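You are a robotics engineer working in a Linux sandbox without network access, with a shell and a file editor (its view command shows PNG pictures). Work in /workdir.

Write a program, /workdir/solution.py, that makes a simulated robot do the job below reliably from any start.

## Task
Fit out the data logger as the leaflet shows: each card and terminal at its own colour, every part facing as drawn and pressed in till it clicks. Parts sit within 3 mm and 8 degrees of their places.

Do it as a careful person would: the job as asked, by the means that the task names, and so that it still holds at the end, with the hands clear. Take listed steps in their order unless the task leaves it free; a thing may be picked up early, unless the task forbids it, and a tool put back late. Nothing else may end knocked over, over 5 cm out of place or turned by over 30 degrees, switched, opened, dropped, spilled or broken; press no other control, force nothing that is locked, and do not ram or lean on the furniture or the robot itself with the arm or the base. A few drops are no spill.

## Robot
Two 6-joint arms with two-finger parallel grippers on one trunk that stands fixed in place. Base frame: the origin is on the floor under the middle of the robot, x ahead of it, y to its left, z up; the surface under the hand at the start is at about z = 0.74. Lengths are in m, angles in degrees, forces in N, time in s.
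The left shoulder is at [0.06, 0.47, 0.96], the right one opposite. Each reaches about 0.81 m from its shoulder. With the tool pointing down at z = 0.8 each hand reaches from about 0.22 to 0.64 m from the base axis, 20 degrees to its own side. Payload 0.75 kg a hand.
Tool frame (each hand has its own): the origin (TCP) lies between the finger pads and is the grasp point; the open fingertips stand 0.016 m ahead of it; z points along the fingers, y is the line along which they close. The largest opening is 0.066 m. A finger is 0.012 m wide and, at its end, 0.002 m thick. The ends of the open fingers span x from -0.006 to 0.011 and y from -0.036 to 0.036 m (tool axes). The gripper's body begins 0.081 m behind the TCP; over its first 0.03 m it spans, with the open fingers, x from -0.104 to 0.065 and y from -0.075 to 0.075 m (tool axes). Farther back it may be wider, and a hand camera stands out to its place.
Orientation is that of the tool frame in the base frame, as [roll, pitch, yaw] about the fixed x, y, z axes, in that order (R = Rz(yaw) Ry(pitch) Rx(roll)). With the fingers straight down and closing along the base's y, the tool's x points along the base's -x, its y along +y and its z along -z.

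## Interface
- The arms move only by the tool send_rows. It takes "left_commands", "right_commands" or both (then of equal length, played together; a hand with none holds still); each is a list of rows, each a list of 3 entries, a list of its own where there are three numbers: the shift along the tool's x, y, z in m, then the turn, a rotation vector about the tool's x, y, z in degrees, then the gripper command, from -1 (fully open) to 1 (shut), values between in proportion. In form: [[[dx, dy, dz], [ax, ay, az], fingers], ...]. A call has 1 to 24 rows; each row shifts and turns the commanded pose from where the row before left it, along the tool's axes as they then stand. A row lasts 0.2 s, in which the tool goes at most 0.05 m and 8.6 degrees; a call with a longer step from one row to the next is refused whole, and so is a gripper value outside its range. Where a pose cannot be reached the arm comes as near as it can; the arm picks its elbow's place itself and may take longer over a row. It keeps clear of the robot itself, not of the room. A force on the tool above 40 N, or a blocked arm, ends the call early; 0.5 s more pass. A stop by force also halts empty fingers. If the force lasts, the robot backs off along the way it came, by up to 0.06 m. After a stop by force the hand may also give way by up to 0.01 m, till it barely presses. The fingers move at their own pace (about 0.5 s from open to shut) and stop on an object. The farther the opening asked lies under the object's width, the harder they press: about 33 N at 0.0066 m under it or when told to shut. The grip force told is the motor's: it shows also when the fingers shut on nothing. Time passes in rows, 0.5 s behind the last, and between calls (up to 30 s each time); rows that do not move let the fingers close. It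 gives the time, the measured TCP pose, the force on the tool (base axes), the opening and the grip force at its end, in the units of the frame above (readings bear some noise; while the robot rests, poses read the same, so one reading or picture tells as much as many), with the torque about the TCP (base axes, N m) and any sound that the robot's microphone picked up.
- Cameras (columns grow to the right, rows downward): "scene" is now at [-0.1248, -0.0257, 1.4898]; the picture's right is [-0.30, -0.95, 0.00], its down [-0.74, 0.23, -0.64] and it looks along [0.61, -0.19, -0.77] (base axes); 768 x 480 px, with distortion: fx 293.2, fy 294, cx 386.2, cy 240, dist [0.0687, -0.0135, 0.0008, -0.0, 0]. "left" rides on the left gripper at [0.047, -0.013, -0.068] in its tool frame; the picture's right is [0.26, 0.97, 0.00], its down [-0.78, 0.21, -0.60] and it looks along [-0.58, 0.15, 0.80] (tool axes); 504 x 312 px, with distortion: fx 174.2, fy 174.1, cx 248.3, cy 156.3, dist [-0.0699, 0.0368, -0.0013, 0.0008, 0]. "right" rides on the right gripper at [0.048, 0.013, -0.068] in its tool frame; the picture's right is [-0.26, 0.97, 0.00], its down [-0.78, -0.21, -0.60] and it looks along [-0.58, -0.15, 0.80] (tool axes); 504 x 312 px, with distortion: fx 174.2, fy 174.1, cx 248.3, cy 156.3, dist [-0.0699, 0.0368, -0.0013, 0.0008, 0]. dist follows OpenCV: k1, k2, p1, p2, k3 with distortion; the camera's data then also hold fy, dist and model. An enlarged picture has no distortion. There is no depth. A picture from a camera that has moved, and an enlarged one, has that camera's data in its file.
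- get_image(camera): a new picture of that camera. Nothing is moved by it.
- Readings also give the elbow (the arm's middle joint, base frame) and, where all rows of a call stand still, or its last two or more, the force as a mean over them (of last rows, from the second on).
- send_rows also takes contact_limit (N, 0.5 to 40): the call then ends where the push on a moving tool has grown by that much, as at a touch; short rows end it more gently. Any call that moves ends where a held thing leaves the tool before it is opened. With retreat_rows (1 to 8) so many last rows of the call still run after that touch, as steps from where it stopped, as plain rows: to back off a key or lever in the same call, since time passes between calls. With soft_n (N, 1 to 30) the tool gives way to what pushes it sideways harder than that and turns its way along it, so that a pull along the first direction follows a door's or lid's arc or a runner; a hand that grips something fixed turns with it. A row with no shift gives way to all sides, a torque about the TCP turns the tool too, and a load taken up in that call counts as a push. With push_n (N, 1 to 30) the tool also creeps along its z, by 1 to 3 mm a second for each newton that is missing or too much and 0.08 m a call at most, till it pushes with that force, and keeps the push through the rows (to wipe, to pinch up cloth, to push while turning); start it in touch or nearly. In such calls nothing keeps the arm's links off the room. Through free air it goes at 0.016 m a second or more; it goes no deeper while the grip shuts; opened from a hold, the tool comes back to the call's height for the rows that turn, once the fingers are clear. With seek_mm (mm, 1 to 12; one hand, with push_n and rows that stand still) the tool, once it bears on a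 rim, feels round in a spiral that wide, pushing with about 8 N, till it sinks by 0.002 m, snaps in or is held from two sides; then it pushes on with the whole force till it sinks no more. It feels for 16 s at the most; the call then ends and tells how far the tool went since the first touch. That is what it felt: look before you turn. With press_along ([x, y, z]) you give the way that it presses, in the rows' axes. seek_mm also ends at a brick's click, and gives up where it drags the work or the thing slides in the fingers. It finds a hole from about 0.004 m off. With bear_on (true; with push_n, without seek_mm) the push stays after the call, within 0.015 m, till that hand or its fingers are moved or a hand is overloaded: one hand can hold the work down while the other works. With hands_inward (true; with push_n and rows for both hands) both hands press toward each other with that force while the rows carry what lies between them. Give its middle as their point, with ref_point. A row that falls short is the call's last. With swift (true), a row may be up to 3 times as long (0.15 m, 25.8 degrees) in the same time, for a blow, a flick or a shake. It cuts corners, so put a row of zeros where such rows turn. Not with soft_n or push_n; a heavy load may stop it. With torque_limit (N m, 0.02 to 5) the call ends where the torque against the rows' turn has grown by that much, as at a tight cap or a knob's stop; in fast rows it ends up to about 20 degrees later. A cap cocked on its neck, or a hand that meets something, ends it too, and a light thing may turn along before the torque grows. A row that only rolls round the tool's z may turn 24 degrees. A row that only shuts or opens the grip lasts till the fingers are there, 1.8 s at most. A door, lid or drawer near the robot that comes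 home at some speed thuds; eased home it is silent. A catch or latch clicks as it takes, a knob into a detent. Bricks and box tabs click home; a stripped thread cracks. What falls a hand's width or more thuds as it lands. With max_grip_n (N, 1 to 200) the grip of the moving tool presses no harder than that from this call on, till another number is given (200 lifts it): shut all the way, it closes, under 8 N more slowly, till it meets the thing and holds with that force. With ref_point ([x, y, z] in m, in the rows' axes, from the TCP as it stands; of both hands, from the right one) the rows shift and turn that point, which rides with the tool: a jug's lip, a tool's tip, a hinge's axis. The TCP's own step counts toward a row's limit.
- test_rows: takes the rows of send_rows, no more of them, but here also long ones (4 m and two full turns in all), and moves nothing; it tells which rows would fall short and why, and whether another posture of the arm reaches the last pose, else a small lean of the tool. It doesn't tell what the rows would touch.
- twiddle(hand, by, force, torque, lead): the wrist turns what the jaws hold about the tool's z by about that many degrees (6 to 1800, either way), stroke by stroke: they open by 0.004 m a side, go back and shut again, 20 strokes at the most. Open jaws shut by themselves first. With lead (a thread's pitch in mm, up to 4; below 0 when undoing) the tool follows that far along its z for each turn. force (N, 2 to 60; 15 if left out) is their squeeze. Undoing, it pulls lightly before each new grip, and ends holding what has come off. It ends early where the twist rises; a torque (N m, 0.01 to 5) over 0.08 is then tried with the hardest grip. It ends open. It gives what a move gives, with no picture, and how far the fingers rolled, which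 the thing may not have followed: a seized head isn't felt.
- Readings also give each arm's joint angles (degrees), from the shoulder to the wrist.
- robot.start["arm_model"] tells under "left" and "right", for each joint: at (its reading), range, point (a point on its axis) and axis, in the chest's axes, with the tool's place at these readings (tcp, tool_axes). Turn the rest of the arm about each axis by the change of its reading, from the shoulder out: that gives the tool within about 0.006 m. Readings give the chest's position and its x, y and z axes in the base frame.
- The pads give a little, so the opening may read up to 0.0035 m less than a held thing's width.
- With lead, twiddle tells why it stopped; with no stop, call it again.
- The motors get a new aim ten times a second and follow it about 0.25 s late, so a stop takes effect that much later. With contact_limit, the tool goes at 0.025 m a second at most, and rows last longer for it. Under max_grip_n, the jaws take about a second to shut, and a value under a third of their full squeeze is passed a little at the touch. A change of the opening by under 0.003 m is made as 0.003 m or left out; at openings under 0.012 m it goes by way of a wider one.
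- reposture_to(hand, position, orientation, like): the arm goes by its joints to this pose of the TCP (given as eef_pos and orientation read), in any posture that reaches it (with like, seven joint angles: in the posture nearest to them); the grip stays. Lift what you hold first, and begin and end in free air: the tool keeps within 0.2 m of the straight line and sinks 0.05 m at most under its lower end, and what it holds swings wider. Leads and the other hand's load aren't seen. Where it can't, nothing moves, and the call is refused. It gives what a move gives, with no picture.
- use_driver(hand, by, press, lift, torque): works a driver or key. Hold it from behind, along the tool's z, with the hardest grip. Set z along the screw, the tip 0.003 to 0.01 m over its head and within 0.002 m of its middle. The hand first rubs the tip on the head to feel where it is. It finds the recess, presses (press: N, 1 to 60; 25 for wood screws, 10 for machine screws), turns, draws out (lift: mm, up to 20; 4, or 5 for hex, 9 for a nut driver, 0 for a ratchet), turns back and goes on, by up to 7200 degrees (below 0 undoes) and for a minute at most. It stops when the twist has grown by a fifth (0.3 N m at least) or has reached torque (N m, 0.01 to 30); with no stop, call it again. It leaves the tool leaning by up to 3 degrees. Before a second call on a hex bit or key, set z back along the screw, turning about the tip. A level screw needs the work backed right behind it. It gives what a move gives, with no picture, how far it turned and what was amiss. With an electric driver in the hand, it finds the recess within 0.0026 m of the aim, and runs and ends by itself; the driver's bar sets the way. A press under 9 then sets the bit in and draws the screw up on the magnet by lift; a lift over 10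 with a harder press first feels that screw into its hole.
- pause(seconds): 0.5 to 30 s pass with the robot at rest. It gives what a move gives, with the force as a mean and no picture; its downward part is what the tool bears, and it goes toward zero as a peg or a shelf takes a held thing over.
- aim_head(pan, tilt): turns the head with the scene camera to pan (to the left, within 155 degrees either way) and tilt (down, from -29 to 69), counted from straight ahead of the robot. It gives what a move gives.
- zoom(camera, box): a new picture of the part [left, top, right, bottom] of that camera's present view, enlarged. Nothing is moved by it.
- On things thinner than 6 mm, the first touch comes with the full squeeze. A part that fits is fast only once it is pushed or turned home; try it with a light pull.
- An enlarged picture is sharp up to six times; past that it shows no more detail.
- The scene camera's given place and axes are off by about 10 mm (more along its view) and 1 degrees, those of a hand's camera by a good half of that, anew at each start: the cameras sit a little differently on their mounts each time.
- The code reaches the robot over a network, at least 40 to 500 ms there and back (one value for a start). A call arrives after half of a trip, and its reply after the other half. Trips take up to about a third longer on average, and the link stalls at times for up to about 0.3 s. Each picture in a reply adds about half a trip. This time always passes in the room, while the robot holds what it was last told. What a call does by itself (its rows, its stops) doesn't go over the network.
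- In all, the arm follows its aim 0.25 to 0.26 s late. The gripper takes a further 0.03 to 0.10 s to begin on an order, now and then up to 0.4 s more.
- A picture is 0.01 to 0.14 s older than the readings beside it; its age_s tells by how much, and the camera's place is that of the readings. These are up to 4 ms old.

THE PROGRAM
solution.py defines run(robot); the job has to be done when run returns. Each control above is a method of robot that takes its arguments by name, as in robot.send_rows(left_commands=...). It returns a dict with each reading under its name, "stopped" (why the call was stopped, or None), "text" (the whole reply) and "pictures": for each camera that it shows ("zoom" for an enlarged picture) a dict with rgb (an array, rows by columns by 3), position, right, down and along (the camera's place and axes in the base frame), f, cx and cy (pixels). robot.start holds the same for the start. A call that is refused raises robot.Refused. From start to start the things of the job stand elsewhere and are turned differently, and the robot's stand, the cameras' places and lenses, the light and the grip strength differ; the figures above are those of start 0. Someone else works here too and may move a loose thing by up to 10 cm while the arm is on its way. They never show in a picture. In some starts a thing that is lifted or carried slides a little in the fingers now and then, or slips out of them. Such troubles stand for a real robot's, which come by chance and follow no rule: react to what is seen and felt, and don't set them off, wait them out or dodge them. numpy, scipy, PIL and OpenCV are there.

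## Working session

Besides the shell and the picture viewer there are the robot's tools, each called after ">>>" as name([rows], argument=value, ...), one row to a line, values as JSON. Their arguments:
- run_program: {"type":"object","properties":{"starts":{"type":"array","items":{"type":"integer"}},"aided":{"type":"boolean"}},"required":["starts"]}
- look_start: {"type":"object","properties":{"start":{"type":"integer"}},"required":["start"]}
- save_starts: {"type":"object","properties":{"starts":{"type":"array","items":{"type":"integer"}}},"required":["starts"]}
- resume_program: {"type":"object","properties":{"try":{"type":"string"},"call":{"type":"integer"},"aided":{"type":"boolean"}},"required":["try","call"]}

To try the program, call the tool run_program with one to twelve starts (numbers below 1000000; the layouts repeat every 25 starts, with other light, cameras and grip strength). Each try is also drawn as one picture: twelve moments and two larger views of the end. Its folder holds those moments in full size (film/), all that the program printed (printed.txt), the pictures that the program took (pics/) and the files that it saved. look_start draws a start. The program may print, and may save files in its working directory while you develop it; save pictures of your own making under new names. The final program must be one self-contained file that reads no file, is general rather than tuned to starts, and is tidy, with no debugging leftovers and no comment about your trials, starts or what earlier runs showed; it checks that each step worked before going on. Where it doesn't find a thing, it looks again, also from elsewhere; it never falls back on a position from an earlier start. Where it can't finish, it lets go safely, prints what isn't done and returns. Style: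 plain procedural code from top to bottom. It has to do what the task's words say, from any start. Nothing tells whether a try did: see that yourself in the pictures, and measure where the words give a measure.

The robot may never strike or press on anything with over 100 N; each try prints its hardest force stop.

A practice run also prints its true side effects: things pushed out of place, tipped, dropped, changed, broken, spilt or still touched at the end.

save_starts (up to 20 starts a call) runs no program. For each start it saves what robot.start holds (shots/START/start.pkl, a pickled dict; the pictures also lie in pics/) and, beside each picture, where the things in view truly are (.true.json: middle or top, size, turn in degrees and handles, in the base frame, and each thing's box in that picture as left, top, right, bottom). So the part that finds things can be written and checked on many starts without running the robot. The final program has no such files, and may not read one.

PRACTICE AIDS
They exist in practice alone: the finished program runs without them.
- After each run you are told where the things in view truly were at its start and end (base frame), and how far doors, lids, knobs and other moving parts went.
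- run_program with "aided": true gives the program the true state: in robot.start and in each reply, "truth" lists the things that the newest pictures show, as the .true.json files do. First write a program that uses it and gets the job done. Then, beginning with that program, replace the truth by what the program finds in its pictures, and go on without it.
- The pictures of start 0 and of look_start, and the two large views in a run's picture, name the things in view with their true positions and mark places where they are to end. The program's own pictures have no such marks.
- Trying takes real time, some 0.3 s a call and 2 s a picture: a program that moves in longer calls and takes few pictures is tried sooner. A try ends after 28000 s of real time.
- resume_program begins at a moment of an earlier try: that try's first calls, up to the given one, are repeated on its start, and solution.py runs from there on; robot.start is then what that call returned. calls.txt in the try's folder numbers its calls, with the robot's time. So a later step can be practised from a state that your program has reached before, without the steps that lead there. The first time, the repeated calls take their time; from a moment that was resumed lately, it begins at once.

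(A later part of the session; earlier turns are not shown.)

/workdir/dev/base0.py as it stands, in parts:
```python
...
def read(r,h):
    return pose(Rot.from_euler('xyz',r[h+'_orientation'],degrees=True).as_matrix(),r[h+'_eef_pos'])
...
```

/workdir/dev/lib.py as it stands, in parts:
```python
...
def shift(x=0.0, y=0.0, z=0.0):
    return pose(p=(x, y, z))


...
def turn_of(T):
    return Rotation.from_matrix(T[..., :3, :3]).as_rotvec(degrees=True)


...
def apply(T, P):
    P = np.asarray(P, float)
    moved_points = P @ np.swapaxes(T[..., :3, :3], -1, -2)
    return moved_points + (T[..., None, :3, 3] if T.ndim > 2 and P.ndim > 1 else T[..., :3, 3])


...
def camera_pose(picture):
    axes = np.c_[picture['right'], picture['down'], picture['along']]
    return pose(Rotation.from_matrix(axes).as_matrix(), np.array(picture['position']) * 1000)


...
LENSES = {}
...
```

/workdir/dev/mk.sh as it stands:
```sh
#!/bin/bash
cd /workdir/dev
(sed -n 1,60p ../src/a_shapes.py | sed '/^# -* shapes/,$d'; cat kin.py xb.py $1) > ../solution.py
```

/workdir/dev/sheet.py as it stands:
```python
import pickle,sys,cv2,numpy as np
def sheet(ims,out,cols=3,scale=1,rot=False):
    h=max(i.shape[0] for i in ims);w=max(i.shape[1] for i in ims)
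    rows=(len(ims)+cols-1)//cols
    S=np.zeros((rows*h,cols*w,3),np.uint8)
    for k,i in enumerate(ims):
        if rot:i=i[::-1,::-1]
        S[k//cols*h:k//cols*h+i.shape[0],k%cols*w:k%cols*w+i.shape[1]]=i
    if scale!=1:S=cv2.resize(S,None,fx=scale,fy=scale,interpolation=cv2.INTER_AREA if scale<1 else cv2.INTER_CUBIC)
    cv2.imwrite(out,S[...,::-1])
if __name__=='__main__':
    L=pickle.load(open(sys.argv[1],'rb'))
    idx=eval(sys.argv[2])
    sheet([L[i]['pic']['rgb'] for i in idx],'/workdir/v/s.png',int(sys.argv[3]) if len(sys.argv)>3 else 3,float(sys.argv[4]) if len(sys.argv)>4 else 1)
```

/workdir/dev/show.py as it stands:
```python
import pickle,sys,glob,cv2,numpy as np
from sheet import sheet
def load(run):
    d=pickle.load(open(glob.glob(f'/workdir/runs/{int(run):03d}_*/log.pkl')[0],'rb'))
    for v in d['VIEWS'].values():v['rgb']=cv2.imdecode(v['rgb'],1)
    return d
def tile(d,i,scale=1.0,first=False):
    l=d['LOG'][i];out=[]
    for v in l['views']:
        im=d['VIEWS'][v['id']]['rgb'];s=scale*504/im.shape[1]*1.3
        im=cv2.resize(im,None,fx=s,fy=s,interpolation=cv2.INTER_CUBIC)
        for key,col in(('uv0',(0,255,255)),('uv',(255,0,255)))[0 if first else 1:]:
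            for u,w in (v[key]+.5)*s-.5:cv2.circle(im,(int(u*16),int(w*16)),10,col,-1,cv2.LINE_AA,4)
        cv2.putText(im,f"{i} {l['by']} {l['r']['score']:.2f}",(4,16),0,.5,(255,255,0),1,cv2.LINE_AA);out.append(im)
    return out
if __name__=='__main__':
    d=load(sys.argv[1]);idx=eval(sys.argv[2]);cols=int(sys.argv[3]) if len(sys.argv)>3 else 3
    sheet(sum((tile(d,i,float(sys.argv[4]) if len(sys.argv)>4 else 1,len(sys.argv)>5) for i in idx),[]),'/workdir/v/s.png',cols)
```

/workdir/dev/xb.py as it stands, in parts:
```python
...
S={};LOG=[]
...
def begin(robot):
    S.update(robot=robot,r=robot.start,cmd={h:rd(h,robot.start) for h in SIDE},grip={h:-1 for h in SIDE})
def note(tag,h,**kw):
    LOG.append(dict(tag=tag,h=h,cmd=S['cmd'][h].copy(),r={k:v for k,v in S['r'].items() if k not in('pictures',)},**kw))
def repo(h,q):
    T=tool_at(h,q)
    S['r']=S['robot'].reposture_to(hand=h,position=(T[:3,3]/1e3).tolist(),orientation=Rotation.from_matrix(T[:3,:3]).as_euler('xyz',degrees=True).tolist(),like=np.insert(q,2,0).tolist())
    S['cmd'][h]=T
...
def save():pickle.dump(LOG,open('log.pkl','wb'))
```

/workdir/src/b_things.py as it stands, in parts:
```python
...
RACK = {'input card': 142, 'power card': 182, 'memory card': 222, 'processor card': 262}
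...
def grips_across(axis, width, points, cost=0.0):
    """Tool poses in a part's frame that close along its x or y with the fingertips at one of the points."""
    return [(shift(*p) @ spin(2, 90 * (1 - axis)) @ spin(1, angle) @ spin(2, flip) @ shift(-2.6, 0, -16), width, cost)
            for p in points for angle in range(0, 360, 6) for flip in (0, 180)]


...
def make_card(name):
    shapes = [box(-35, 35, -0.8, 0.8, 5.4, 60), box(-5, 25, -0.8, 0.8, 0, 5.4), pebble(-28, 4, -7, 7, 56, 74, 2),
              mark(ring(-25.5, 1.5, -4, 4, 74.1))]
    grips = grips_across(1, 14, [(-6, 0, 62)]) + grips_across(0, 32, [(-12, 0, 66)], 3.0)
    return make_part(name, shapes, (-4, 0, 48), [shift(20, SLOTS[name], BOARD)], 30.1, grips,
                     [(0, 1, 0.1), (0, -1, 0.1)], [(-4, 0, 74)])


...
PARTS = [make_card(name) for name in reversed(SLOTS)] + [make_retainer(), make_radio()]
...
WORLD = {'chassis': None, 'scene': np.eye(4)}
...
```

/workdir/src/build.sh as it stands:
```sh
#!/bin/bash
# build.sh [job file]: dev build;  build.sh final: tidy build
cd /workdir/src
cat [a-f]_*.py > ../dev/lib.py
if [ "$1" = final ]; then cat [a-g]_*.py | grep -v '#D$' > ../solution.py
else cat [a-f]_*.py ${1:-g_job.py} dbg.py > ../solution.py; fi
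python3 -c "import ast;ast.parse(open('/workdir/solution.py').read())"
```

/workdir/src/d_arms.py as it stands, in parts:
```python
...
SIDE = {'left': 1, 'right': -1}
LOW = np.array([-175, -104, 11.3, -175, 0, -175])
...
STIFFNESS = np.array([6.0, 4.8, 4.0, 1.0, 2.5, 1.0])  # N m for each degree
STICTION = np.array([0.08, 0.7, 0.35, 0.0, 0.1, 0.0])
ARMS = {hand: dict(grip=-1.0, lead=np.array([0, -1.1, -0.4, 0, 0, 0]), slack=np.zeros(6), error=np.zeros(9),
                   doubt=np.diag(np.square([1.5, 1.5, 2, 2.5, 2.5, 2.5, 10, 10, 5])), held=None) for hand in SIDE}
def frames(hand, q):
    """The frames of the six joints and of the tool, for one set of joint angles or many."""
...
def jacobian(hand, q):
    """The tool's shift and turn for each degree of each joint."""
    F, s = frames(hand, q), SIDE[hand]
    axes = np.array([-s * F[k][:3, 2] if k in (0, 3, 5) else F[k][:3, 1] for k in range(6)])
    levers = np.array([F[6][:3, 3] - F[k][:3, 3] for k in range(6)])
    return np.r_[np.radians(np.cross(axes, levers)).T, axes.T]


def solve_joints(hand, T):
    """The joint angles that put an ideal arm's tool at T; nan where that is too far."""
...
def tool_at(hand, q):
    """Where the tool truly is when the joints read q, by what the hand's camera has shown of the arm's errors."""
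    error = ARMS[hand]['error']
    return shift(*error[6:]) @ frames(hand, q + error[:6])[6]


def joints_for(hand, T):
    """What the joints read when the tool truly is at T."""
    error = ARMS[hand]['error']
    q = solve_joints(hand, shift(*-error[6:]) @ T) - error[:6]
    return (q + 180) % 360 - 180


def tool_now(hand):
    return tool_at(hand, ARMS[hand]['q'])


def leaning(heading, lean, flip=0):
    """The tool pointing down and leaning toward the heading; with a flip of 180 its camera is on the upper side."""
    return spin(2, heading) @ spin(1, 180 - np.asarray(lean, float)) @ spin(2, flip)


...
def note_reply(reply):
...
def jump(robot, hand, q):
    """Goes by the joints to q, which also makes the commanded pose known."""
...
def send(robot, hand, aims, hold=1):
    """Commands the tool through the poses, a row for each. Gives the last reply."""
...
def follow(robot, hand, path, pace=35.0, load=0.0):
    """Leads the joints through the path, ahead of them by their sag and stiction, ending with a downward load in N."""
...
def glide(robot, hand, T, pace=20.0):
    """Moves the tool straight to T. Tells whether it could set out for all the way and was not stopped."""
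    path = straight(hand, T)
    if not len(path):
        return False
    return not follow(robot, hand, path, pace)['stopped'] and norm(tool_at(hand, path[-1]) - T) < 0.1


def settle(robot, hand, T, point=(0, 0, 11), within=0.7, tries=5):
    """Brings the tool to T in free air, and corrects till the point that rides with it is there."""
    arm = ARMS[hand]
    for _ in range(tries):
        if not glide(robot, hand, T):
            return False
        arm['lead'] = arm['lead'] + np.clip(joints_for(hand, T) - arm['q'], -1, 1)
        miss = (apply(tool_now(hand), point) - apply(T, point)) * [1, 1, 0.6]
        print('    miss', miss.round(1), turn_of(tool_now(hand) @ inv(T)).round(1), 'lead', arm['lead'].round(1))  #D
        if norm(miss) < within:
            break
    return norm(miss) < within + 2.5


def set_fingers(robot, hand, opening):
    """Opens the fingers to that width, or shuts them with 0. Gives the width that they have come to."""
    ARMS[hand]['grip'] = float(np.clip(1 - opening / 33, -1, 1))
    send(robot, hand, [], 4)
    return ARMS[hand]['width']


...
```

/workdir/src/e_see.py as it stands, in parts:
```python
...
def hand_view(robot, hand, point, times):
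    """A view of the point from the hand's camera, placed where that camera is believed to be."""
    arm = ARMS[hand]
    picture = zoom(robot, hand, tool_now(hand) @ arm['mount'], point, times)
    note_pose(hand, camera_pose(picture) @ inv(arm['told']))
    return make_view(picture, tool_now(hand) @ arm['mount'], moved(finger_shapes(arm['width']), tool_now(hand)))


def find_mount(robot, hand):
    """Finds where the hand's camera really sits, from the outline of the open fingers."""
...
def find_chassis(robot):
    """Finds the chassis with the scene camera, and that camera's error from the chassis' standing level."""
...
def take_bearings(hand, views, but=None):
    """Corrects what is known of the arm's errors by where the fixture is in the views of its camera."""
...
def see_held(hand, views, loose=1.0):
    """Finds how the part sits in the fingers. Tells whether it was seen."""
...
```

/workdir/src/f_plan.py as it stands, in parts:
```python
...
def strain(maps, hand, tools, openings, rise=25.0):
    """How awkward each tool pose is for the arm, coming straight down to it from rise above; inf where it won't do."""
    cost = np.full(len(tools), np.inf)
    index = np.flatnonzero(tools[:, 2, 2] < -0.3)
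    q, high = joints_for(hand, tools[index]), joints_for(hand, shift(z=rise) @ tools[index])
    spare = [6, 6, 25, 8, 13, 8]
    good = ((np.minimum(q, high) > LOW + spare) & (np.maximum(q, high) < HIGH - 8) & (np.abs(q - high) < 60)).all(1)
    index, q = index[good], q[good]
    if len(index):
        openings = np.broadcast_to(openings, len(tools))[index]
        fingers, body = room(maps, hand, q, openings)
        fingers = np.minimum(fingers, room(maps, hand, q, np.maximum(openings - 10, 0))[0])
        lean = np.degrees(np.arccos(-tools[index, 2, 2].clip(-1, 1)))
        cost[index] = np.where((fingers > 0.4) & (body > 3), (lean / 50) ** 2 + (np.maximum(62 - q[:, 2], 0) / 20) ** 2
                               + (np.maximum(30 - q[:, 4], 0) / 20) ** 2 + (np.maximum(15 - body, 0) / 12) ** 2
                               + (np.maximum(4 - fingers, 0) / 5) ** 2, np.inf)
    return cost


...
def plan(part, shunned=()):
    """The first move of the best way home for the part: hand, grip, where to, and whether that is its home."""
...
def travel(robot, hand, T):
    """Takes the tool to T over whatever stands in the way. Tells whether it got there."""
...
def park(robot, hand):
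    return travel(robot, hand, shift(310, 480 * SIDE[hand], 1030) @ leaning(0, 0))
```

```bash
cd /workdir/src; python3 - <<'E'
s=open('d_arms.py').read()
a=s.index('def settle(');b=s.index('def set_fingers(')
new='''def steer(robot, hand, T, point, load=0.0):
    """One small step that takes the point, which rides with the tool, to its place at T; and adds a downward load.

    Shoulder and elbow stick when they turn back, so the other joints stand in for them where they can."""
    arm, now = ARMS[hand], tool_now(hand)
    J = jacobian(hand, arm['q'] + arm['error'][:6])
    J[:3] += np.radians(np.cross(J[3:].T, now[:3, :3] @ point)).T
    x = np.r_[apply(T, point) - apply(now, point), turn_of(T @ inv(now))] * [0.8, 0.8, 1, 0.6, 0.6, 0.6]
    A, b = J * FINENESS[:, None], x * FINENESS
    options = []
    for free in ([1, 1, 1, 1, 1, 1], [1, 0, 1, 1, 1, 1], [1, 1, 0, 1, 1, 1], [1, 0, 0, 1, 1, 1]):
        step = np.linalg.solve((A * free).T @ (A * free) + 0.2 * np.eye(6), (A * free).T @ b)
        options.append((((A @ step - b) ** 2).sum() + 5 * (step * arm['slack'] < 0)[1:3].sum(), step))
    step = min(options, key=lambda option: option[0])[1]
    step = step / max(np.abs(step).max() / 4, 1) - np.degrees(J[2]) * load / 1000 / STIFFNESS
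    slack = np.clip(arm['slack'] + 8 * step, -STICTION, STICTION)
    command = solve_joints(hand, arm['aim'])
    wanted = np.maximum(command + step + slack - arm['slack'], LOW + 4)
    arm['slack'] = slack
    shares = [0.3, 0.6, 0.8, 0.92, 0.98, 1] if np.abs(wanted - command).max() > 0.6 else [0.6, 0.9, 1]
    return send(robot, hand, frames(hand, command + np.outer(shares, wanted - command))[6])


def gap_to(hand, T, point):
    return apply(tool_now(hand), point) - apply(T, point)


def sink(robot, hand, T, point, pace, patience=3):
    """Lowers the point that rides with the tool along its plumb line to its place at T, or till it meets something.

    Gives the height that is left."""
    arm, stalls = ARMS[hand], 0
    for _ in range(60):
        gap = gap_to(hand, T, point)
        if stalls >= patience or gap[2] < 0.5 and (norm(gap[:2]) < 0.5 or gap[2] < -1):
            break
        step = np.clip(gap[2], 0.3, pace)
        if steer(robot, hand, shift(z=gap[2] - step) @ T, point)['stopped']:
            break
        print('    sink', gap_to(hand, T, point).round(1), turn_of(tool_now(hand) @ inv(T)).round(1), arm['force'], (solve_joints(hand, arm['aim']) - arm['q']).round(1))  #D
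        if gap[2] - gap_to(hand, T, point)[2] < 0.3 * step:
            stalls += 1
        else:
            stalls, arm['lead'] = 0, solve_joints(hand, arm['aim']) - arm['q'] - arm['slack']
    return gap_to(hand, T, point)[2]


'''
s=s[:a]+new+s[b:]
s=s.replace("ARMS = {hand","FINENESS = 1 / np.array([0.3, 0.3, 0.6, 0.6, 0.6, 0.6])\nARMS = {hand")
open('d_arms.py','w').write(s)
s=open('b_things.py').read()
s=s.replace("grips = grips_across(1, 14, [(-6, 0, 62)]) + grips_across(0, 32, [(-12, 0, 66)], 3.0)","grips = grips_across(1, 14, [(-6, 0, 62)]) + grips_across(1, 14, [(-18, 0, 62)], 0.5)\n    grips += grips_across(0, 32, [(-12, 0, 66)], 3.0)")
open('b_things.py','w').write(s)
s=open('f_plan.py').read()
s=s.replace("spare = [6, 6, 25, 8, 13, 8]","spare = [6, 6, 18, 8, 13, 8]")
open('f_plan.py','w').write(s)
E
cat > t1.py <<'E'
def wake(robot):
    note_reply(robot.start)
    LENSES.update(robot.start['pictures'])
    for hand, arm in ARMS.items():
        arm['told'] = inv(arm['read']) @ camera_pose(robot.start['pictures'][hand])
        jump(robot, hand, joints_for(hand, shift(310, 480 * SIDE[hand], 1030) @ leaning(0, 0)))
        find_mount(robot, hand)
    find_chassis(robot)
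    for part in PARTS:
        if part['name'] in RACK:
            part.update(T=WORLD['chassis'] @ shift(y=RACK[part['name']]), lodged=True)
    C = WORLD['chassis']
    for hand, s in SIDE.items():
        travel(robot, hand, shift(500, 100 * s, 940) @ leaning(-20 * s, 45, 180))
        take_bearings(hand, [hand_view(robot, hand, apply(C, (0, 50 * s, 20)), 1.5)])
        park(robot, hand)


def run(robot):
    wake(robot)
    C = WORLD['chassis']
    tip = np.array([2.6, 0, 16])
    for part in PARTS[0], PARTS[0], PARTS[3]:
        hand, grip, place, home = plan(part)
        arm = ARMS[hand]
        G = part['grips'][grip]; print(hand, G.round(2))
        set_fingers(robot, hand, 28)
        travel(robot, hand, shift(z=45) @ part['T'] @ G)
        take_bearings(hand, [hand_view(robot, hand, apply(part['T'], (0, 0, 40)), 1.7)])
        sink(robot, hand, shift(z=16) @ part['T'] @ G, tip, 8, 9)
        sink(robot, hand, part['T'] @ G, tip, 5)
        take_bearings(hand, [hand_view(robot, hand, apply(part['T'], (0, 0, 50)), 1.7)])
        print('width', set_fingers(robot, hand, 0), arm['force'])
        arm.update(held=part, hold=inv(tool_now(hand)) @ part['T']); part['lodged'] = False
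        views = [hand_view(robot, hand, apply(part['T'], (0, 0, 50)), 1.7)]
        take_bearings(hand, views, part); see_held(hand, views)
        print('card', (inv(C) @ tool_now(hand) @ arm['hold'])[:3, 3], turn_of(inv(C) @ tool_now(hand) @ arm['hold']))
        glide(robot, hand, shift(z=45) @ part['T'] @ inv(arm['hold']), 6); print('lift', arm['force'], arm['width'], (tool_now(hand) @ arm['hold'] - part['T'])[:3, 3])
        travel(robot, hand, shift(z=62) @ place @ inv(arm['hold']))
        for z, pace in ((34, 7), (27, 2)):
            views = [hand_view(robot, hand, apply(tool_now(hand) @ arm['hold'], (0, 0, 35)), 1.7)]
            take_bearings(hand, views, part); see_held(hand, views)
            sink(robot, hand, shift(z=z) @ place @ inv(arm['hold']), arm['hold'][:3, 3], pace, 9)
        print('enter')
        left = sink(robot, hand, place @ inv(arm['hold']), arm['hold'][:3, 3], 2.5)
        if home and left < 12:
            for load in range(10):
                reply = steer(robot, hand, tool_now(hand), arm['hold'][:3, 3], 3.0)
                D = inv(place) @ tool_now(hand) @ arm['hold']; print('load', load, arm['force'], D[:3, 3], turn_of(D), arm['width'], [(k, v) for k, v in reply.items() if 'sound' in k or 'heard' in k])
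                if 'click' in reply['text']:
                    print(reply['text']); print(reply.keys()); break
        follow(robot, hand, [arm['q']])
        views = [hand_view(robot, hand, apply(tool_now(hand) @ arm['hold'], (0, 0, 35)), 1.7)]
        take_bearings(hand, views, part); see_held(hand, views)
        D = inv(place) @ tool_now(hand) @ arm['hold']; print('seated', arm['force'], D[:3, 3], turn_of(D))
        set_fingers(robot, hand, 21)
        part.update(T=shift(z=0 if home else D[2, 3]) @ place, lodged=True); arm['held'] = None
        glide(robot, hand, shift(z=40) @ tool_now(hand))
        park(robot, hand)
E
./build.sh t1.py
```

```text
(no output)
```

>>> run_program(starts=[0])

```text
start 0: the program ran to its end; ended at 275 s after 148 calls; force stops 0; side effects: none; picture: runs/014_start0/film.png
truly, at the start (base frame, m): power card middle [0.543, 0.137, 0.785], turned -90.0 degrees; processor card middle [0.543, 0.217, 0.785], turned -90.0 degrees; input card middle [0.543, 0.097, 0.785], turned -90.0 degrees; memory card middle [0.543, 0.177, 0.785], turned -90.0 degrees; card retainer middle [0.563, -0.31, 0.753], turned -121.0 degrees; radio module middle [0.524, -0.189, 0.76], turned 52.0 degrees; two way terminal middle [0.266, -0.13, 0.746], turned -87.0 degrees; three way terminal middle [0.428, -0.148, 0.754], turned 142.0 degrees; four way terminal middle [0.443, -0.279, 0.754], turned 50.0 degrees; red work t-shirt middle [0.527, -0.512, 0.784], its own corners (two of the hem, then the upper outer ends) [[0.433, -0.52, 0.743], [0.537, -0.494, 0.742], [0.446, -0.637, 0.752], [0.459, -0.453, 0.741]], the middle of its top edge [0.636, -0.544, 0.744], 12% lying open; logger chassis middle [0.543, -0.045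, 0.793], turned -90.0 degrees; logger assembly jig middle [0.535, -0.045, 0.755], turned -90.0 degrees; yellow bench cloth middle [0.738, 0.645, 0.764], its own corners [[0.802, 0.673, 0.742], [0.807, 0.585, 0.761], [0.679, 0.571, 0.754], [0.803, 0.756, 0.741]], 17% lying open
truly, at the end (base frame, m): power card middle [0.563, 0.004, 0.829], turned -89.0 degrees; processor card middle [0.543, 0.217, 0.785], turned -90.0 degrees; input card middle [0.543, 0.097, 0.785], turned -90.0 degrees; memory card middle [0.559, -0.013, 0.813], turned -90.0 degrees; card retainer middle [0.563, -0.31, 0.753], turned -121.0 degrees; radio module middle [0.524, -0.189, 0.76], turned 51.0 degrees; two way terminal middle [0.266, -0.13, 0.746], turned -87.0 degrees; three way terminal middle [0.428, -0.148, 0.754], turned 142.0 degrees; four way terminal middle [0.443, -0.279, 0.754], turned 50.0 degrees; red work t-shirt middle [0.527, -0.512, 0.784], its own corners (two of the hem, then the upper outer ends) [[0.433, -0.52, 0.743], [0.537, -0.494, 0.742], [0.446, -0.637, 0.752], [0.459, -0.453, 0.741]], the middle of its top edge [0.636, -0.544, 0.744], 12% lying open
                                                                                                                                                                                                                                                                                                                                                                                                                                                                                                                                                                                                                                                                                                                                                                                                                                                                                                                                                                                                                                                                                                                                                                                                                                                               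                                                                                                                                                                                                                                                                                                                                                                                                                                                                                                                                                                                                                                                                                                                                                                                                                                                                                                                                                                                                                                                                                                                                                                                                                                                                                                                                   .
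```

```bash
cd /workdir; cut -c1-170 runs/014_start0/printed.txt | head -150
```

```text
  mount left [-3.9  5.7 10.8 -0.2  0.   0.2] 0.93
  mount right [-1.1  8.5 -9.2 -0.1 -0.  -0. ] 0.93
   [0]   [1]  chassis [542.1 -55.6 749.9] [-0.4  0.2 -0.6] 0.67
  travel left [  46.   23.   92.  -41.   29. -124.] lift 0 short 0
   [2]  bearings left [-11.9  -7.    3.   -0.3  -2.3  -1.8] 0.58 prior [15.9 18.8 21.7  3.5  2.6  3. ]
    error [-0.6  0.1  0.2  2.8  1.5 -1.1 13.  -0.6  3.5]
  travel left [ -2. -23. 119.  -3.  82.  -1.] lift 0 short 0
  travel right [  46.   23.   92.  -41.   29. -124.] lift 0 short 0
   [3]  bearings right [ 3.7  7.4 -0.4 -2.8 -1.   1.8] 0.6 prior [15.9 18.8 21.7  3.5  2.6  3. ]
    error [-0.5 -0.3  0.4  1.4 -1.1  1.8 -4.5 -6.5 -0.8]
  travel right [ -0. -19. 115.  -1.  85.  -3.] lift 0 short 0
  plan memory card 10.6 1.2 [564. -19. 770.]
left [[  0.59   0.     0.81 -20.47]
 [  0.    -1.     0.    -0.  ]
 [  0.81   0.    -0.59  69.3 ]
 [  0.     0.     0.     1.  ]]
  travel left [ 46.  30. 104. -91.  33. -60.] lift 5 short 0
   [4]  bearings left [-0.7  0.  -1.   0.1  0.4  0.1] 0.64 prior [3.7 3.8 4.7 1.  1.  1. ]
    error [-0.3  0.1  0.   2.5  1.8 -0.8 13.8  1.3  3.1]
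    sink [ 1.9  1.2 12.8] [ 0.3  0.6 -0.1] [-1.6  0.7  1.3] [-0.1 -0.5 -0.2 -0.8 -0.1  0.7]
    sink [ 0.7 -1.   6.3] [-0.1  0.4 -0.2] [-0.7  1.7  1.9] [ 0.1 -0.4 -0.3 -0.1  0.3 -0.1]
    sink [ 0.  -0.1 -1. ] [0.1 0.7 0. ] [-0.7  2.1  2.5] [ 0.1 -0.5 -0.2 -0.4  0.4  0.1]
    sink [ 0.2 -0.2 11.1] [ 0.3  0.6 -0.1] [-1.4  1.1  2.1] [ 0.2 -0.3 -0.2 -0.6  0.5  0.6]
    sink [ 0.  -0.2  5.7] [ 0.2  0.6 -0.1] [-2.2  2.1  2.7] [ 0.2 -0.4 -0.2 -0.4  0.5  0.4]
    sink [-0.3  0.1  0.4] [0.3 0.6 0. ] [-0.9  1.5  3.2] [ 0.1 -0.4 -0.1 -0.8  0.5  0.7]
   [5]  bearings left [-0.1  0.2 -0.1  0.   0.  -0.1] 0.65 prior [1.  1.1 1.4 0.3 0.4 0.3]
    error [-0.3  0.1 -0.   2.7  1.8 -1.  13.6  0.9  2.5]
width 13.0 [-1.6  1.   3.2]
   [6]  bearings left [ 0.   0.   0.1 -0.1  0.  -0.1] 0.63 prior [0.5 0.5 0.6 0.2 0.2 0.2]
    error [-0.4  0.1 -0.1  2.8  1.9 -1.2 13.1  0.7  2. ]
   [7]  held [ 1.6  0.2 -0.4  0.6 -0.3  0.5] 0.71
card [ -0.81 221.76   1.01] [0.92 0.33 0.32]
lift [ 4.  -4.1 -4.7] 12.7 [-1.28  1.76 42.  ]
  travel left [ 58.  56.  46. -57.  54. -99.] lift 10 short 0
   [8]  bearings left [-1.1 -0.1 -0.9  0.2  0.3  0. ] 0.65 prior [3.5 2.4 3.6 0.6 0.7 0.6]
    error [-0.5  0.2 -0.3  2.6  1.6 -1.1 11.9  0.5  2.2]
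   [9]  held [ 0.3 -0.1 -0.1 -0.6  0.9 -0.5] 0.69
    sink [ 1.1  0.1 16.2] [-0.4 -0.7  0.2] [-4.4  6.6 -0.5] [-0.2 -0.9 -0.5 -0.2 -0.2 -0.4]
    sink [ 2.2 -0.3 11.7] [-0.1 -0.3 -0.1] [-2.9  5.3  2.2] [-0.1 -1.1  0.6 -0.7 -0.5  0.7]
    sink [1.8 0.3 5.9] [-0.2 -0.2  0.3] [-0.6  0.9  1.3] [ 0.2 -1.   0.4 -0.4 -0.1  0.1]
    sink [-0.2 -0.3 -0.9] [0.1 0.1 0.1] [-3.1  4.2  1.7] [ 0.1 -1.   0.3 -0.4 -0.3  0.1]
   [10]  bearings left [-0.1  0.5  0.2 -0.1  0.  -0. ] 0.67 prior [0.9 1.1 1.3 0.4 0.3 0.3]
    error [-0.4 -0.   0.   2.5  1.7 -0.9 13.  -0.2  1.8]
   [11]  held [ 0.1 -0.  -0.2 -0.2 -0.3 -0.3] 0.71
    sink [-0.6 -1.4  2.1] [-0.   0.4  0. ] [-1.5  3.4  0.9] [-0.2 -1.2  0.5 -0.6 -0.2  0.2]
    sink [-0.6  2.3 -3.1] [0.6 0.6 0.1] [ 3.5 -5.3 -0.4] [-0.1 -1.2 -0.1 -0.6  0.1  0.3]
enter
    sink [ 1.4  0.3 25.8] [0.2 0.2 0.2] [-4.5  8.8  0.8] [ 0.2 -1.1  0.5 -0.8 -0.5  0.8]
    sink [ 1.1 -0.2 25.2] [-0.1  0.1  0.5] [ 0.3 -1.3  1.4] [ 0.2 -1.   0.6 -0.7 -0.3  0.4]
    sink [ 1.3  0.2 23.3] [ 0.2 -0.1  0.3] [ 0.8 -1.3  3.3] [ 0.2 -0.9  0.3 -0.3 -0.1  0.1]
    sink [ 1.2  0.2 23.2] [ 0.3 -0.1  0.2] [-4.2  7.4  4.2] [ 0.3 -0.7  0.2 -0.1 -0.2  0.2]
    sink [ 1.2  0.2 23.1] [ 0.4 -0.1  0.1] [-2.4  1.8  4.2] [ 0.3 -0.5  0.3 -0.  -0.3  0.5]
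    sink [ 1.2  0.1 23. ] [ 0.4 -0.3  0. ] [-2.7  5.7  5.5] [ 0.3 -0.3  0.   0.5 -0.2  0.4]
   [12]  bearings left [ 0.2 -0.1  0.2 -0.   0.  -0. ] 0.64 prior [0.7 0.9 1.1 0.3 0.3 0.3]
    error [-0.4  0.1 -0.   2.4  1.7 -0.8 12.9  0.1  2.1]
   [13]  held [ 0.  -0.  -0.1  0.   0.   0.1] 0.7
seated [ 1.8 -2.7  2.5] [-0.64 -0.51 22.2 ] [ 0.84 -0.23 -0.14]
  travel left [ -2. -23. 119.  -2.  82.  -2.] lift 0 short 0
  plan memory card 2.7 1.4 home
right [[  0.67   0.     0.74 -19.63]
 [  0.    -1.     0.    -0.  ]
 [  0.74   0.    -0.67  70.77]
 [  0.     0.     0.     1.  ]]
  travel right [  54.   54.   46.  -47.   58. -110.] lift 5 short 0
   [14]  bearings right [-0.8 -0.3  2.   0.6 -0.4 -0.1] 0.56 prior [4.1 3.6 5.5 1.  1.  0.8]
    error [-0.7 -0.6  1.1  1.6 -1.1  1.3 -4.1 -2.9 -1.1]
    sink [ 3.1 -1.7 11.6] [-0.6  0.8 -0.7] [1.9 1.4 1.5] [ 0.2 -0.5 -0.4 -0.1  0.1 -0.1]
    sink [-0.3 -1.1  0.8] [-1.1  1.5 -1. ] [-6.2 -8.9  0.6] [ 0.2 -0.7 -0.3 -0.6 -0.1  0.3]
    sink [0.3 0.9 2.2] [-0.8  0.7 -0.8] [1.  0.5 1.2] [ 0.1 -0.5 -0.4 -0.2  0.   0. ]
    sink [-0.1  0.3  0.3] [-1.1  1.  -0.9] [-3.3 -4.6  0.6] [ 0.1 -0.6 -0.1 -0.5 -0.   0.5]
    sink [ 0.3  0.1 12.8] [-1.   0.9 -1. ] [-3.5 -2.9  1.8] [ 0.2 -0.3 -0.4 -0.4 -0.   0.4]
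    sink [ 0.2 -0.4  2.9] [-1.4  1.2 -1.3] [ -6.9 -10.    0.4] [ 0.2 -1.   0.1 -0.4 -0.2  0.4]
    sink [-0.2 -0.5  2.1] [-1.3  1.2 -1.3] [-3.1 -4.3  1.4] [ 0.2 -0.6 -0.2 -0.5 -0.3  0.5]
    sink [-1.2  0.1  0.1] [-1.3  1.3 -1.4] [-2.9 -4.6  1.5] [ 0.1 -0.6 -0.1 -0.7 -0.6  0.7]
    sink [ 0.7  1.7 -0.5] [-0.6  0.7 -1.4] [1.2 2.2 0.9] [-0.1 -0.7 -0.2 -0.2  0.  -0.3]
    sink [ 0.  -0.6 -2.9] [-1.4  1.  -1.5] [2.8 4.1 0.6] [ 0.1 -0.9 -0.3 -0.2  0.2 -0.2]
   [15]  bearings right [ 0.   0.5  0.7 -0.2  0.1  0. ] 0.53 prior [0.9 1.  1.4 0.3 0.3 0.3]
    error [-0.7 -0.4  0.8  1.6 -1.2  1.4 -4.6 -4.  -0.5]
width 0.0 [-3.4 -4.3  0.4]
   [16]  bearings right [-0.   0.2  0.  -0.1  0.  -0. ] 0.64 prior [0.5 0.5 0.6 0.2 0.2 0.2]
    error [-0.8 -0.3  0.7  1.6 -1.3  1.4 -5.  -4.4 -0.1]
   [17]  held [-5.9  0.7 -4.8 -0.3  1.5  0. ] 0.36
card [21.67 33.14 44.77] [ 0.16 -0.02  0.07]
lift [ 0.9  0.9 -3.4] 0.0 [-0.62 -2.06 38.88]
  travel right [  51.   44.   65.  -51.   52. -104.] lift 5 short 0
   [18]  bearings right [ 0.6  0.   0.1 -0.1  0.  -0. ] 0.65 prior [1.6 1.8 2.5 0.5 0.4 0.4]
    error [-0.8 -0.4  1.   1.5 -1.6  1.6 -5.8 -4.  -0.1]
   [19]  held [ 2.2 -1.5 -0.9  0.7 -0.7 -1.6] 0.24
    sink [-3.8  1.4 20.7] [-0.1  0.3  0.2] [-0.3  1.   1.5] [ 0.2 -0.7  0.1 -0.4 -0.1  0.1]
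    sink [-1.9  0.4 12.7] [-0.3  0.4  0.3] [-2.3 -2.1  1.4] [-0.  -0.7  0.  -0.5 -0.1  0.4]
    sink [-0.7  0.7  6.1] [-0.1  0.4  0.3] [-0.9 -0.4  2.9] [-0.1 -0.6 -0.1 -0.5  0.   0.4]
    sink [ 1.7 -0.7  1.2] [-0.  -0.1 -0.2] [1.2 1.5 2.3] [-0.  -0.6 -0.   0.1 -0.1 -0.3]
    sink [ 0.2 -0.  -0.6] [ 0.1  0.3 -0.2] [-0.1 -1.6  1.1] [ 0.2 -0.7  0.1 -0.4 -0.   0. ]
   [20]  bearings right [-0.5  0.  -0.1  0.  -0.   0. ] 0.55 prior [0.9 1.1 1.3 0.4 0.3 0.3]
    error [-0.8 -0.4  0.8  1.6 -1.5  1.5 -5.4 -4.2 -0.6]
   [21]  held [-2.6 -0.5 -1.9  1.1 -2.9 -1.1] 0.21
    sink [-0.5  1.2  6.4] [-0.3 -0.1  0.1] [1.6 1.1 1.3] [ 0.1 -0.6  0.2  0.  -0.1  0.1]
    sink [-0.5  0.6  5.1] [-0.2  0.   0.2] [0.1 1.5 1.4] [-0.1 -0.5  0.1 -0.  -0.1  0.2]
    sink [-1.1  0.   2.7] [-0.1  0.4  0. ] [-0.9 -1.   0.7] [-0.1 -0.4  0.1 -0.6 -0.2  0.6]
    sink [-1.4 -0.1 -0.9] [-0.2  0.5  0.1] [ 0.5 -0.4  1.8] [-0.1 -0.5  0.1 -0.8 -0.2  0.7]
    sink [-0.4 -0.7 -1.6] [-0.3  0.2  0. ] [-1.9 -0.7  2.8] [-0.1 -0.6  0.  -0.5 -0.3  0.6]
enter
    sink [ 0.3  0.8 21.8] [ 0.1  0.  -0.1] [-2.8 -3.1  2.3] [-0.1 -0.7  0.  -0.3 -0.1  0.1]
    sink [ 0.3  0.2 20.8] [ 0.1  0.1 -0.3] [1.3 1.1 2. ] [-0.1 -0.7  0.3 -0.6 -0.3  0.3]
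    sink [-0.1 -0.4 17.2] [-0.   0.2 -0.2] [-2.5 -1.3  1.8] [-0.  -0.7  0.3 -0.7 -0.3  0.2]
    sink [ 1.3 -0.1 16.4] [-0.1 -0.2  0.1] [-1.2 -0.6  2.9] [ 0.1 -0.6  0.2 -0.2 -0.2  0.2]
    sink [ 0.8 -0.5 14.2] [ 0.  -0.1  0.1] [1.  1.1 1. ] [ 0.1 -0.5 -0.   0.1  0.  -0.1]
    sink [ 0.2 -1.6  9.7] [-0.1 -0.  -0.1] [1.3 3.2 0.9] [ 0.2 -0.6 -0.2  0.3  0.  -0.5]
    sink [-0.  -1.3  8.2] [-0.2  0.1  0. ] [-1.8 -2.6  1. ] [ 0.2 -0.6 -0.2  0.1 -0.2 -0. ]
    sink [-0.6  0.3  4.7] [-0.   0.2  0.2] [-2.6 -1.8  0.9] [ 0.2 -0.6 -0.2 -0.  -0.1  0.1]
    sink [-1.4  0.6  0.1] [-0.1  0.5  0.5] [-3.5 -3.1  2.2] [ 0.  -0.7 -0.2 -0.4  0.1  0.6]
    sink [-1.   0.1 -1.1] [-0.   0.5  0. ] [-4.8 -5.6  0.5] [-0.  -0.9  0.1 -0.8 -0.2  0.8]
load 0 [0.6 0.6 1.4] [-0.14  0.32 -1.35] [ 0.25  0.2  -0.19] 0.0 []
load 1 [-1.5 -3.2  1.7] [ -3.18  -3.08 -10.14] [-0.41  1.06 -0.55] 0.0 []
load 2 [0.5 0.8 2.6] [ -5.8   -4.77 -15.97] [-0.65  1.55 -0.47] 0.0 []
load 3 [-4.5 -5.4  1.9] [-11.34  -9.52 -26.92] [-1.43  2.89 -0.89] 0.0 []
load 4 [-0.6 -0.8  2. ] [-11.89 -10.29 -30.35] [-1.51  3.   -1.06] 0.0 []
load 5 [-1.2 -1.1  9.7] [-11.7  -10.16 -31.13] [-1.36  2.92 -1.13] 0.0 []
load 6 [2.1 2.7 8.7] [-11.91 -10.19 -31.16] [-1.44  3.1  -0.99] 0.0 []
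load 7 [ 4.3  5.9 12.3] [-11.62 -10.07 -31.12] [-1.15  2.84 -1.32] 0.0 []
load 8 [ 5.2  3.9 13.7] [-11.85  -9.96 -31.13] [-1.01  3.04 -1.17] 0.0 []
load 9 [ 6.3  3.2 16.8] [-11.99  -9.72 -31.12] [-0.59  3.07 -1.35] 0.0 []
   [22]  bearings right [0.1 0.1 0.4 0.2 0.1 0.1] 0.51 prior [1.2 1.4 1.7 0.4 0.3 0.4]
    error [-0.8 -0.3  0.8  1.5 -1.2  1.6 -5.5 -4.2 -1.3]
   [23]  held [ 2.1 -0.6  1.3  3.3 -6.3 -2.6] 0.38
seated [1.3 1.6 1.8] [ -9.76 -10.44 -30.53] [-0.7   2.62 -1.39]
  travel right [ -1. -19. 115.  -1.  85.  -3.] lift 0 short 0
  plan power card 2.3 0.7 home
left [[  0.74   0.     0.67 -18.64]
 [  0.    -1.     0.    -0.  ]
 [  0.67   0.    -0.74  72.15]
 [  0.     0.     0.     1.  ]]
  travel left [ 47.  34.  90. -55.  35. -95.] lift 5 short 0
   [24]  bearings left [ 0.2 -0.4  0.5 -0.1 -0.1 -0. ] 0.57 prior [2.8 3.4 4.2 0.9 0.6 0.8]
    error [-0.4  0.1  0.   2.4  1.8 -0.8 13.   0.1  2.1]
    sink [ 1.9  1.4 18.9] [0.4 0.7 0.6] [-1.3  0.8  2. ] [ 0.2 -0.6  0.2 -0.7 -0.2  0.6]
    sink [-0.1 -0.2 10.2] [0.8 0.7 0.6] [-1.4  2.3  1.6] [ 0.  -0.7  0.1 -0.1 -0.4 -0. ]
    sink [-1.3 -0.   2. ] [0.8 1.1 0.7] [-2.1  1.9  2.5] [-0.2 -0.7 -0.  -0.3 -0.5 -0.1]
    sink [-1.1  0.7 -1.4] [0.9 1.4 0.8] [-3.1  2.2  2.2] [-0.2 -0.8  0.1 -0.9 -0.7  0.4]
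    sink [ 1.2 -0.4  9.8] [0.6 1.1 0.4] [-1.2 -0.3  1. ] [-0.1 -0.8  0.2 -0.8 -0.3  0.5]
    sink [ 0.8 -0.   6.9] [0.8 1.1 0.5] [-2.   1.1  2. ] [ 0.1 -0.6  0.1 -0.8 -0.1  0.7]
    sink [-0.6 -0.6  2.1] [0.9 0.9 0.8] [0.3 1.3 2.4] [-0.1 -0.6  0.1 -0.4 -0.6  0.1]
    sink [-0.4 -1.  -0.2] [0.9 0.9 0.5] [-0.6 -0.1  1.2] [-0.3 -0.6  0.  -0.2 -0.4  0.1]
    sink [ 0.8  0.5 -0.3] [0.9 0.9 0.7] [-2.   1.4  1.6] [-0.2 -0.6  0.  -0.3 -0.1  0.3]
    sink [ 0.6  0.8 -1.6] [0.9 1.  0.6] [-2.1  1.3  2.6] [ 0.2 -0.7 -0.1 -0.2  0.1  0.5]
   [25]  bearings left [-0.  -0.3 -0.1  0.  -0.  -0. ] 0.64 prior [0.9 1.1 1.3 0.3 0.3 0.3]
    error [-0.4  0.1  0.1  2.4  1.7 -0.8 13.   0.3  2.3]
width 12.7 [-0.9  2.   2.8]
   [26]  bearings left [-0.1  0.  -0.  -0.  -0.   0. ] 0.62 prior [0.5 0.5 0.5 0.2 0.2 0.2]
    error [-0.4  0.1  0.1  2.4  1.7 -0.8 13.2  0.3  2.4]
```

```bash
cd /workdir; cut -c1-170 runs/014_start0/printed.txt | sed -n 150,200p; cd dev; python3 show.py 14 "[9,11,12,13,14,15]" 3 1.0
```

```text
    error [-0.4  0.1  0.1  2.4  1.7 -0.8 13.2  0.3  2.4]
   [27]  held [ 0.6 -0.6  0.5  0.   0.1 -0.6] 0.69
card [  0.03 181.21  -0.07] [-0.29 -0.02  0.46]
lift [ 0.3 -0.5 -3.2] 13.0 [-1.21  2.68 40.31]
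  travel left [  54.   54.   43.  -39.   60. -115.] lift 10 short 0
   [28]  bearings left [-0.   0.6 -0.5  0.1 -0.   0.1] 0.56 prior [2.3 2.3 3.3 0.6 0.6 0.6]
    error [-0.4  0.   0.   2.6  1.7 -0.9 13.2  0.2  2.3]
   [29]  held [-0.4 -0.2  1.3  0.   2.5  0.8] 0.66
    sink [ 1.8 -0.4 16.3] [ 0.1 -1.2 -0.4] [-4.4  7.3 -0.7] [-0.1 -1.1  0.1 -0.3 -0.2  0.3]
    sink [ 1.9 -0.2 13.6] [-0.1 -0.9  0. ] [-1.   1.2  1.8] [-0.1 -1.   0.5 -0.  -0.5  0.2]
    sink [0.1 0.7 4.8] [-0.1 -0.2  0.1] [-4.1  5.9 -0.1] [-0.  -0.7 -0.4 -0.   0.1 -0.1]
    sink [-0.6  1.7 -1.3] [0.2 0.  0.1] [-6.3  8.5  0.6] [-0.  -0.7 -0.5 -0.  -0.1 -0.1]
   [30]  bearings left [-0.1 -0.1  0.1 -0.   0.  -0. ] 0.54 prior [0.8 0.9 1.1 0.3 0.3 0.2]
    error [-0.4  0.   0.   2.5  1.6 -0.9 13.3  0.2  2.3]
   [31]  held [ 0.5 -0.2 -1.2  0.3 -0.5  0.4] 0.69
    sink [-0.3  1.   4. ] [0.5 0.4 0. ] [-6.4  8.   0.5] [-0.1 -1.  -0.  -0.2 -0.5  0.2]
    sink [-0.1 -0.7 -2.3] [ 0.5  0.5 -0.2] [ 2.7 -4.6 -0.2] [ 0.  -1.6  0.5 -0.4 -0.4  0.4]
enter
    sink [-0.2  0.1 22.3] [ 0.6  0.5 -0.2] [-2.9  4.9 -0.4] [ 0.1 -1.3 -0.1 -0.3 -0.   0.6]
    sink [-0.1  0.2 23.3] [0.4 0.6 0.2] [-3.3  4.3  1.1] [ 0.1 -1.1  0.3 -0.7 -0.5  0.9]
    sink [ 1.2 -1.1 24.4] [0.  0.1 0.5] [-1.5  2.1  1.8] [ 0.1 -0.9  0.3 -0.4 -0.5  0.4]
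    sink [ 1.5 -1.6 24.2] [ 0.1 -0.1  0.3] [-4.1  6.9  2.9] [ 0.1 -0.7  0.1 -0.2  0.1  0.2]
   [32]  bearings left [ 0.1  0.1  0.2 -0.   0.  -0. ] 0.55 prior [0.8 0.9 1.1 0.3 0.3 0.2]
    error [-0.4  0.   0.1  2.5  1.6 -0.9 13.4  0.2  2.2]
   [33]  held [ 0.3 -0.3 -0.8  0.4  0.5  0.5] 0.65
seated [-6.4  7.8 -1.1] [-0.49 -0.54 25.31] [ 0.93 -0.11  0.69]
  travel left [ -2. -23. 119.  -2.  82.  -2.] lift 0 short 0
cpu 11 pictures 25
                                                                                                                                                                          
```

View /workdir/v/s.png

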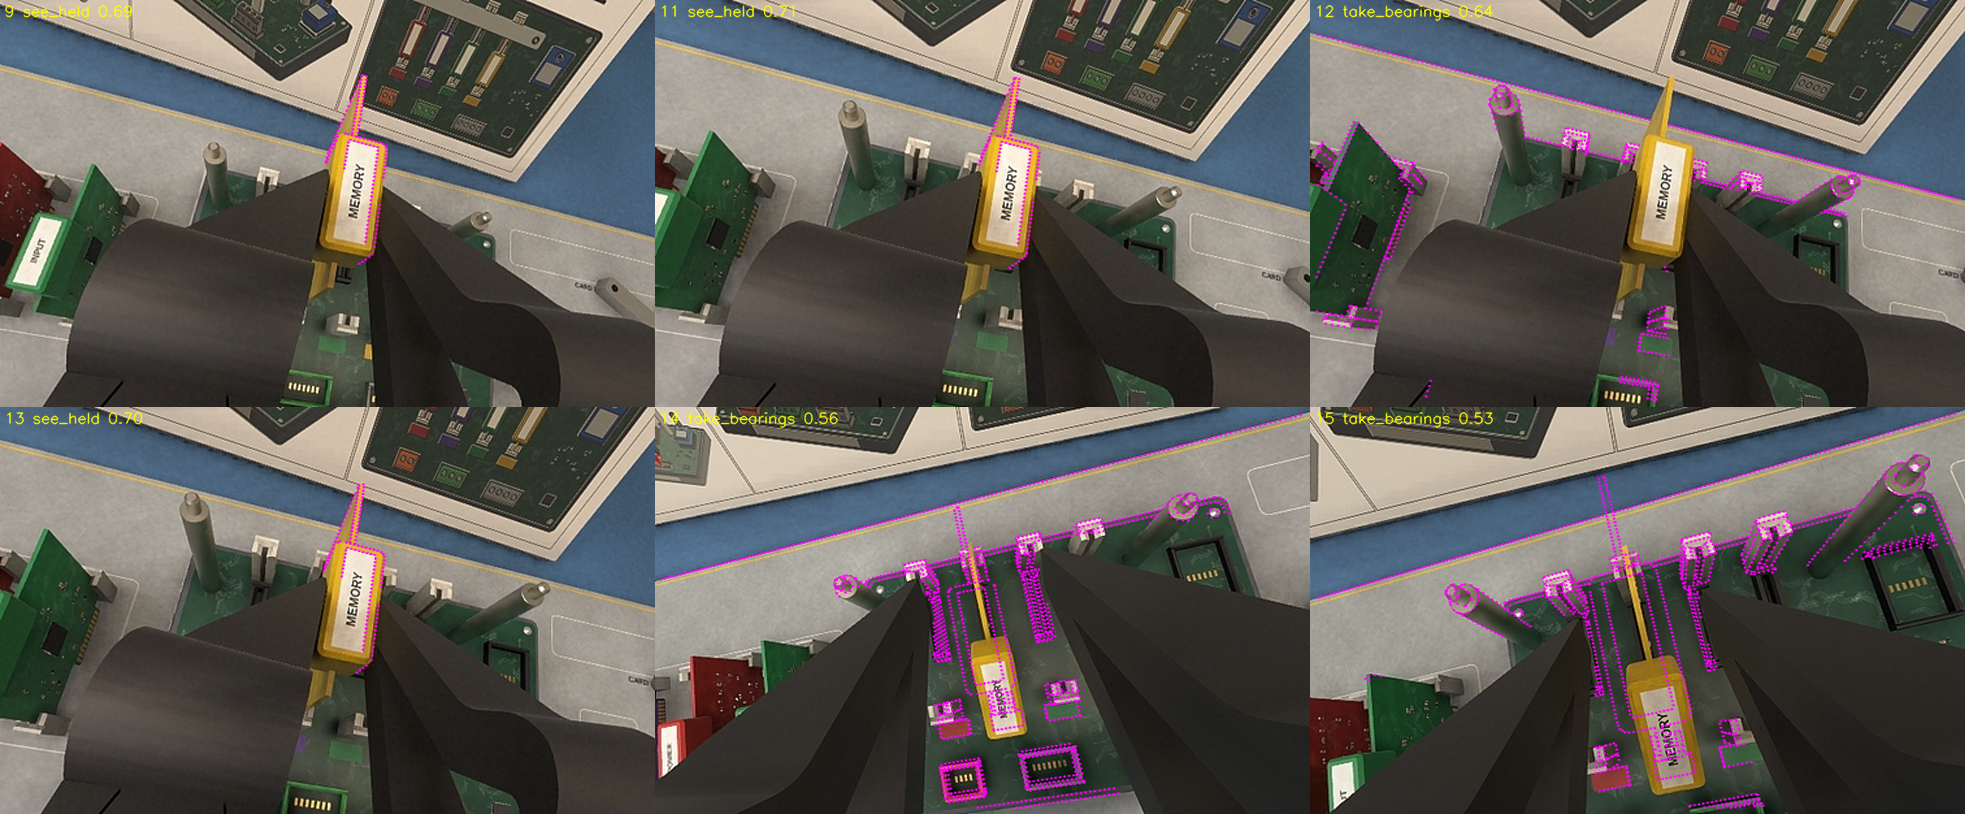

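```bash
cd /workdir/dev; cat > x6.py <<'E'
def run(robot):
    begin(robot)
    h='left'
    q0=np.array([54,45,47,-45,56,-105.]);repo(h,q0);T0=tool_at(h,q0)
    def series(tag,f,n=16):
        for k in range(n):
            f(k);note(tag,h)
    series('still',lambda k:send(h,[],4),6)
    for s,m in ((0.05,1),(0.15,1),(0.5,1),(1.5,1),(0.05,16),(0.15,8),(0.5,3)):
        send(h,[shift(z=20)@T0]);send(h,[T0])
        series('step%g x%d'%(s,m),lambda k:send(h,[shift(z=-s*j)@S['cmd'][h] for j in range(1,m+1)],4))
    series('updown',lambda k:send(h,[shift(z=z)@T0 for z in(15,25,25,20,15,10,5,0)],4),10)
    series('repo',lambda k:(repo(h,q0+[0,.1*k,0,0,0,0]),send(h,[],4)),10)
    save();print(' '*3500+'.')
E
./mk.sh x6.py
```

```text
(no output)
```

>>> run_program(starts=[0])

```text
start 0: the program ran to its end; ended at 357 s after 163 calls; force stops 0; side effects: none; picture: runs/015_start0/film.png
truly, at the start (base frame, m): power card middle [0.543, 0.137, 0.785], turned -90.0 degrees; processor card middle [0.543, 0.217, 0.785], turned -90.0 degrees; input card middle [0.543, 0.097, 0.785], turned -90.0 degrees; memory card middle [0.543, 0.177, 0.785], turned -90.0 degrees; card retainer middle [0.563, -0.31, 0.753], turned -121.0 degrees; radio module middle [0.524, -0.189, 0.76], turned 52.0 degrees; two way terminal middle [0.266, -0.13, 0.746], turned -87.0 degrees; three way terminal middle [0.428, -0.148, 0.754], turned 142.0 degrees; four way terminal middle [0.443, -0.279, 0.754], turned 50.0 degrees; red work t-shirt middle [0.527, -0.512, 0.784], its own corners (two of the hem, then the upper outer ends) [[0.433, -0.52, 0.743], [0.537, -0.494, 0.742], [0.446, -0.637, 0.752], [0.459, -0.453, 0.741]], the middle of its top edge [0.636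, -0.544, 0.744], 12% lying open; logger chassis middle [0.543, -0.045, 0.793], turned -90.0 degrees; logger assembly jig middle [0.535, -0.045, 0.755], turned -90.0 degrees; yellow bench cloth middle [0.738, 0.645, 0.764], its own corners [[0.802, 0.673, 0.742], [0.807, 0.585, 0.761], [0.679, 0.571, 0.754], [0.803, 0.756, 0.741]], 17% lying open
truly, at the end (base frame, m): power card middle [0.543, 0.137, 0.785], turned -90.0 degrees; processor card middle [0.543, 0.217, 0.785], turned -90.0 degrees; input card middle [0.543, 0.097, 0.785], turned -90.0 degrees; memory card middle [0.543, 0.177, 0.785], turned -90.0 degrees; card retainer middle [0.563, -0.31, 0.753], turned -121.0 degrees; radio module middle [0.524, -0.189, 0.76], turned 52.0 degrees; two way terminal middle [0.266, -0.13, 0.746], turned -87.0 degrees; three way terminal middle [0.428, -0.148, 0.754], turned 142.0 degrees; four way terminal middle [0.443, -0.279, 0.754], turned 50.0 degrees; logger chassis middle [0.543, -0.045, 0.793], turned -90.0 degrees; logger assembly jig middle [0.535, -0.045, 0.755], turned -90.0 degrees; data logger leaflet middle [0.784, 0.025, 0.873], turned -94.0 degrees; red work t-shirt middle [0.527, -0.512, 0.784], its own corners (two of the hem, then the upper outer ends) [[0.433, -0.52, 0.743], [0.537, -0.494, 0.742], [0.446, -0.637, 0.752], [0.459, -0.453, 0.741]], the middle of its top edge [0.636, -0.544, 0.744], 12% lying open
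                                                                                                                                                                                                                                                                                                                                                                                                                                                                                                                                                                                                                                                                                                                                                                                                                                                                                                                                                                                                                                                                                                                                                                                                                                                                                                                                                                                                                                                                                                                                                                                                                                                                                                                                                                                                                                                                                                                                                                                                                                                                                                                                                                                                                                                                                                                                                                                                                                                                                                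                                                                                                  .
```

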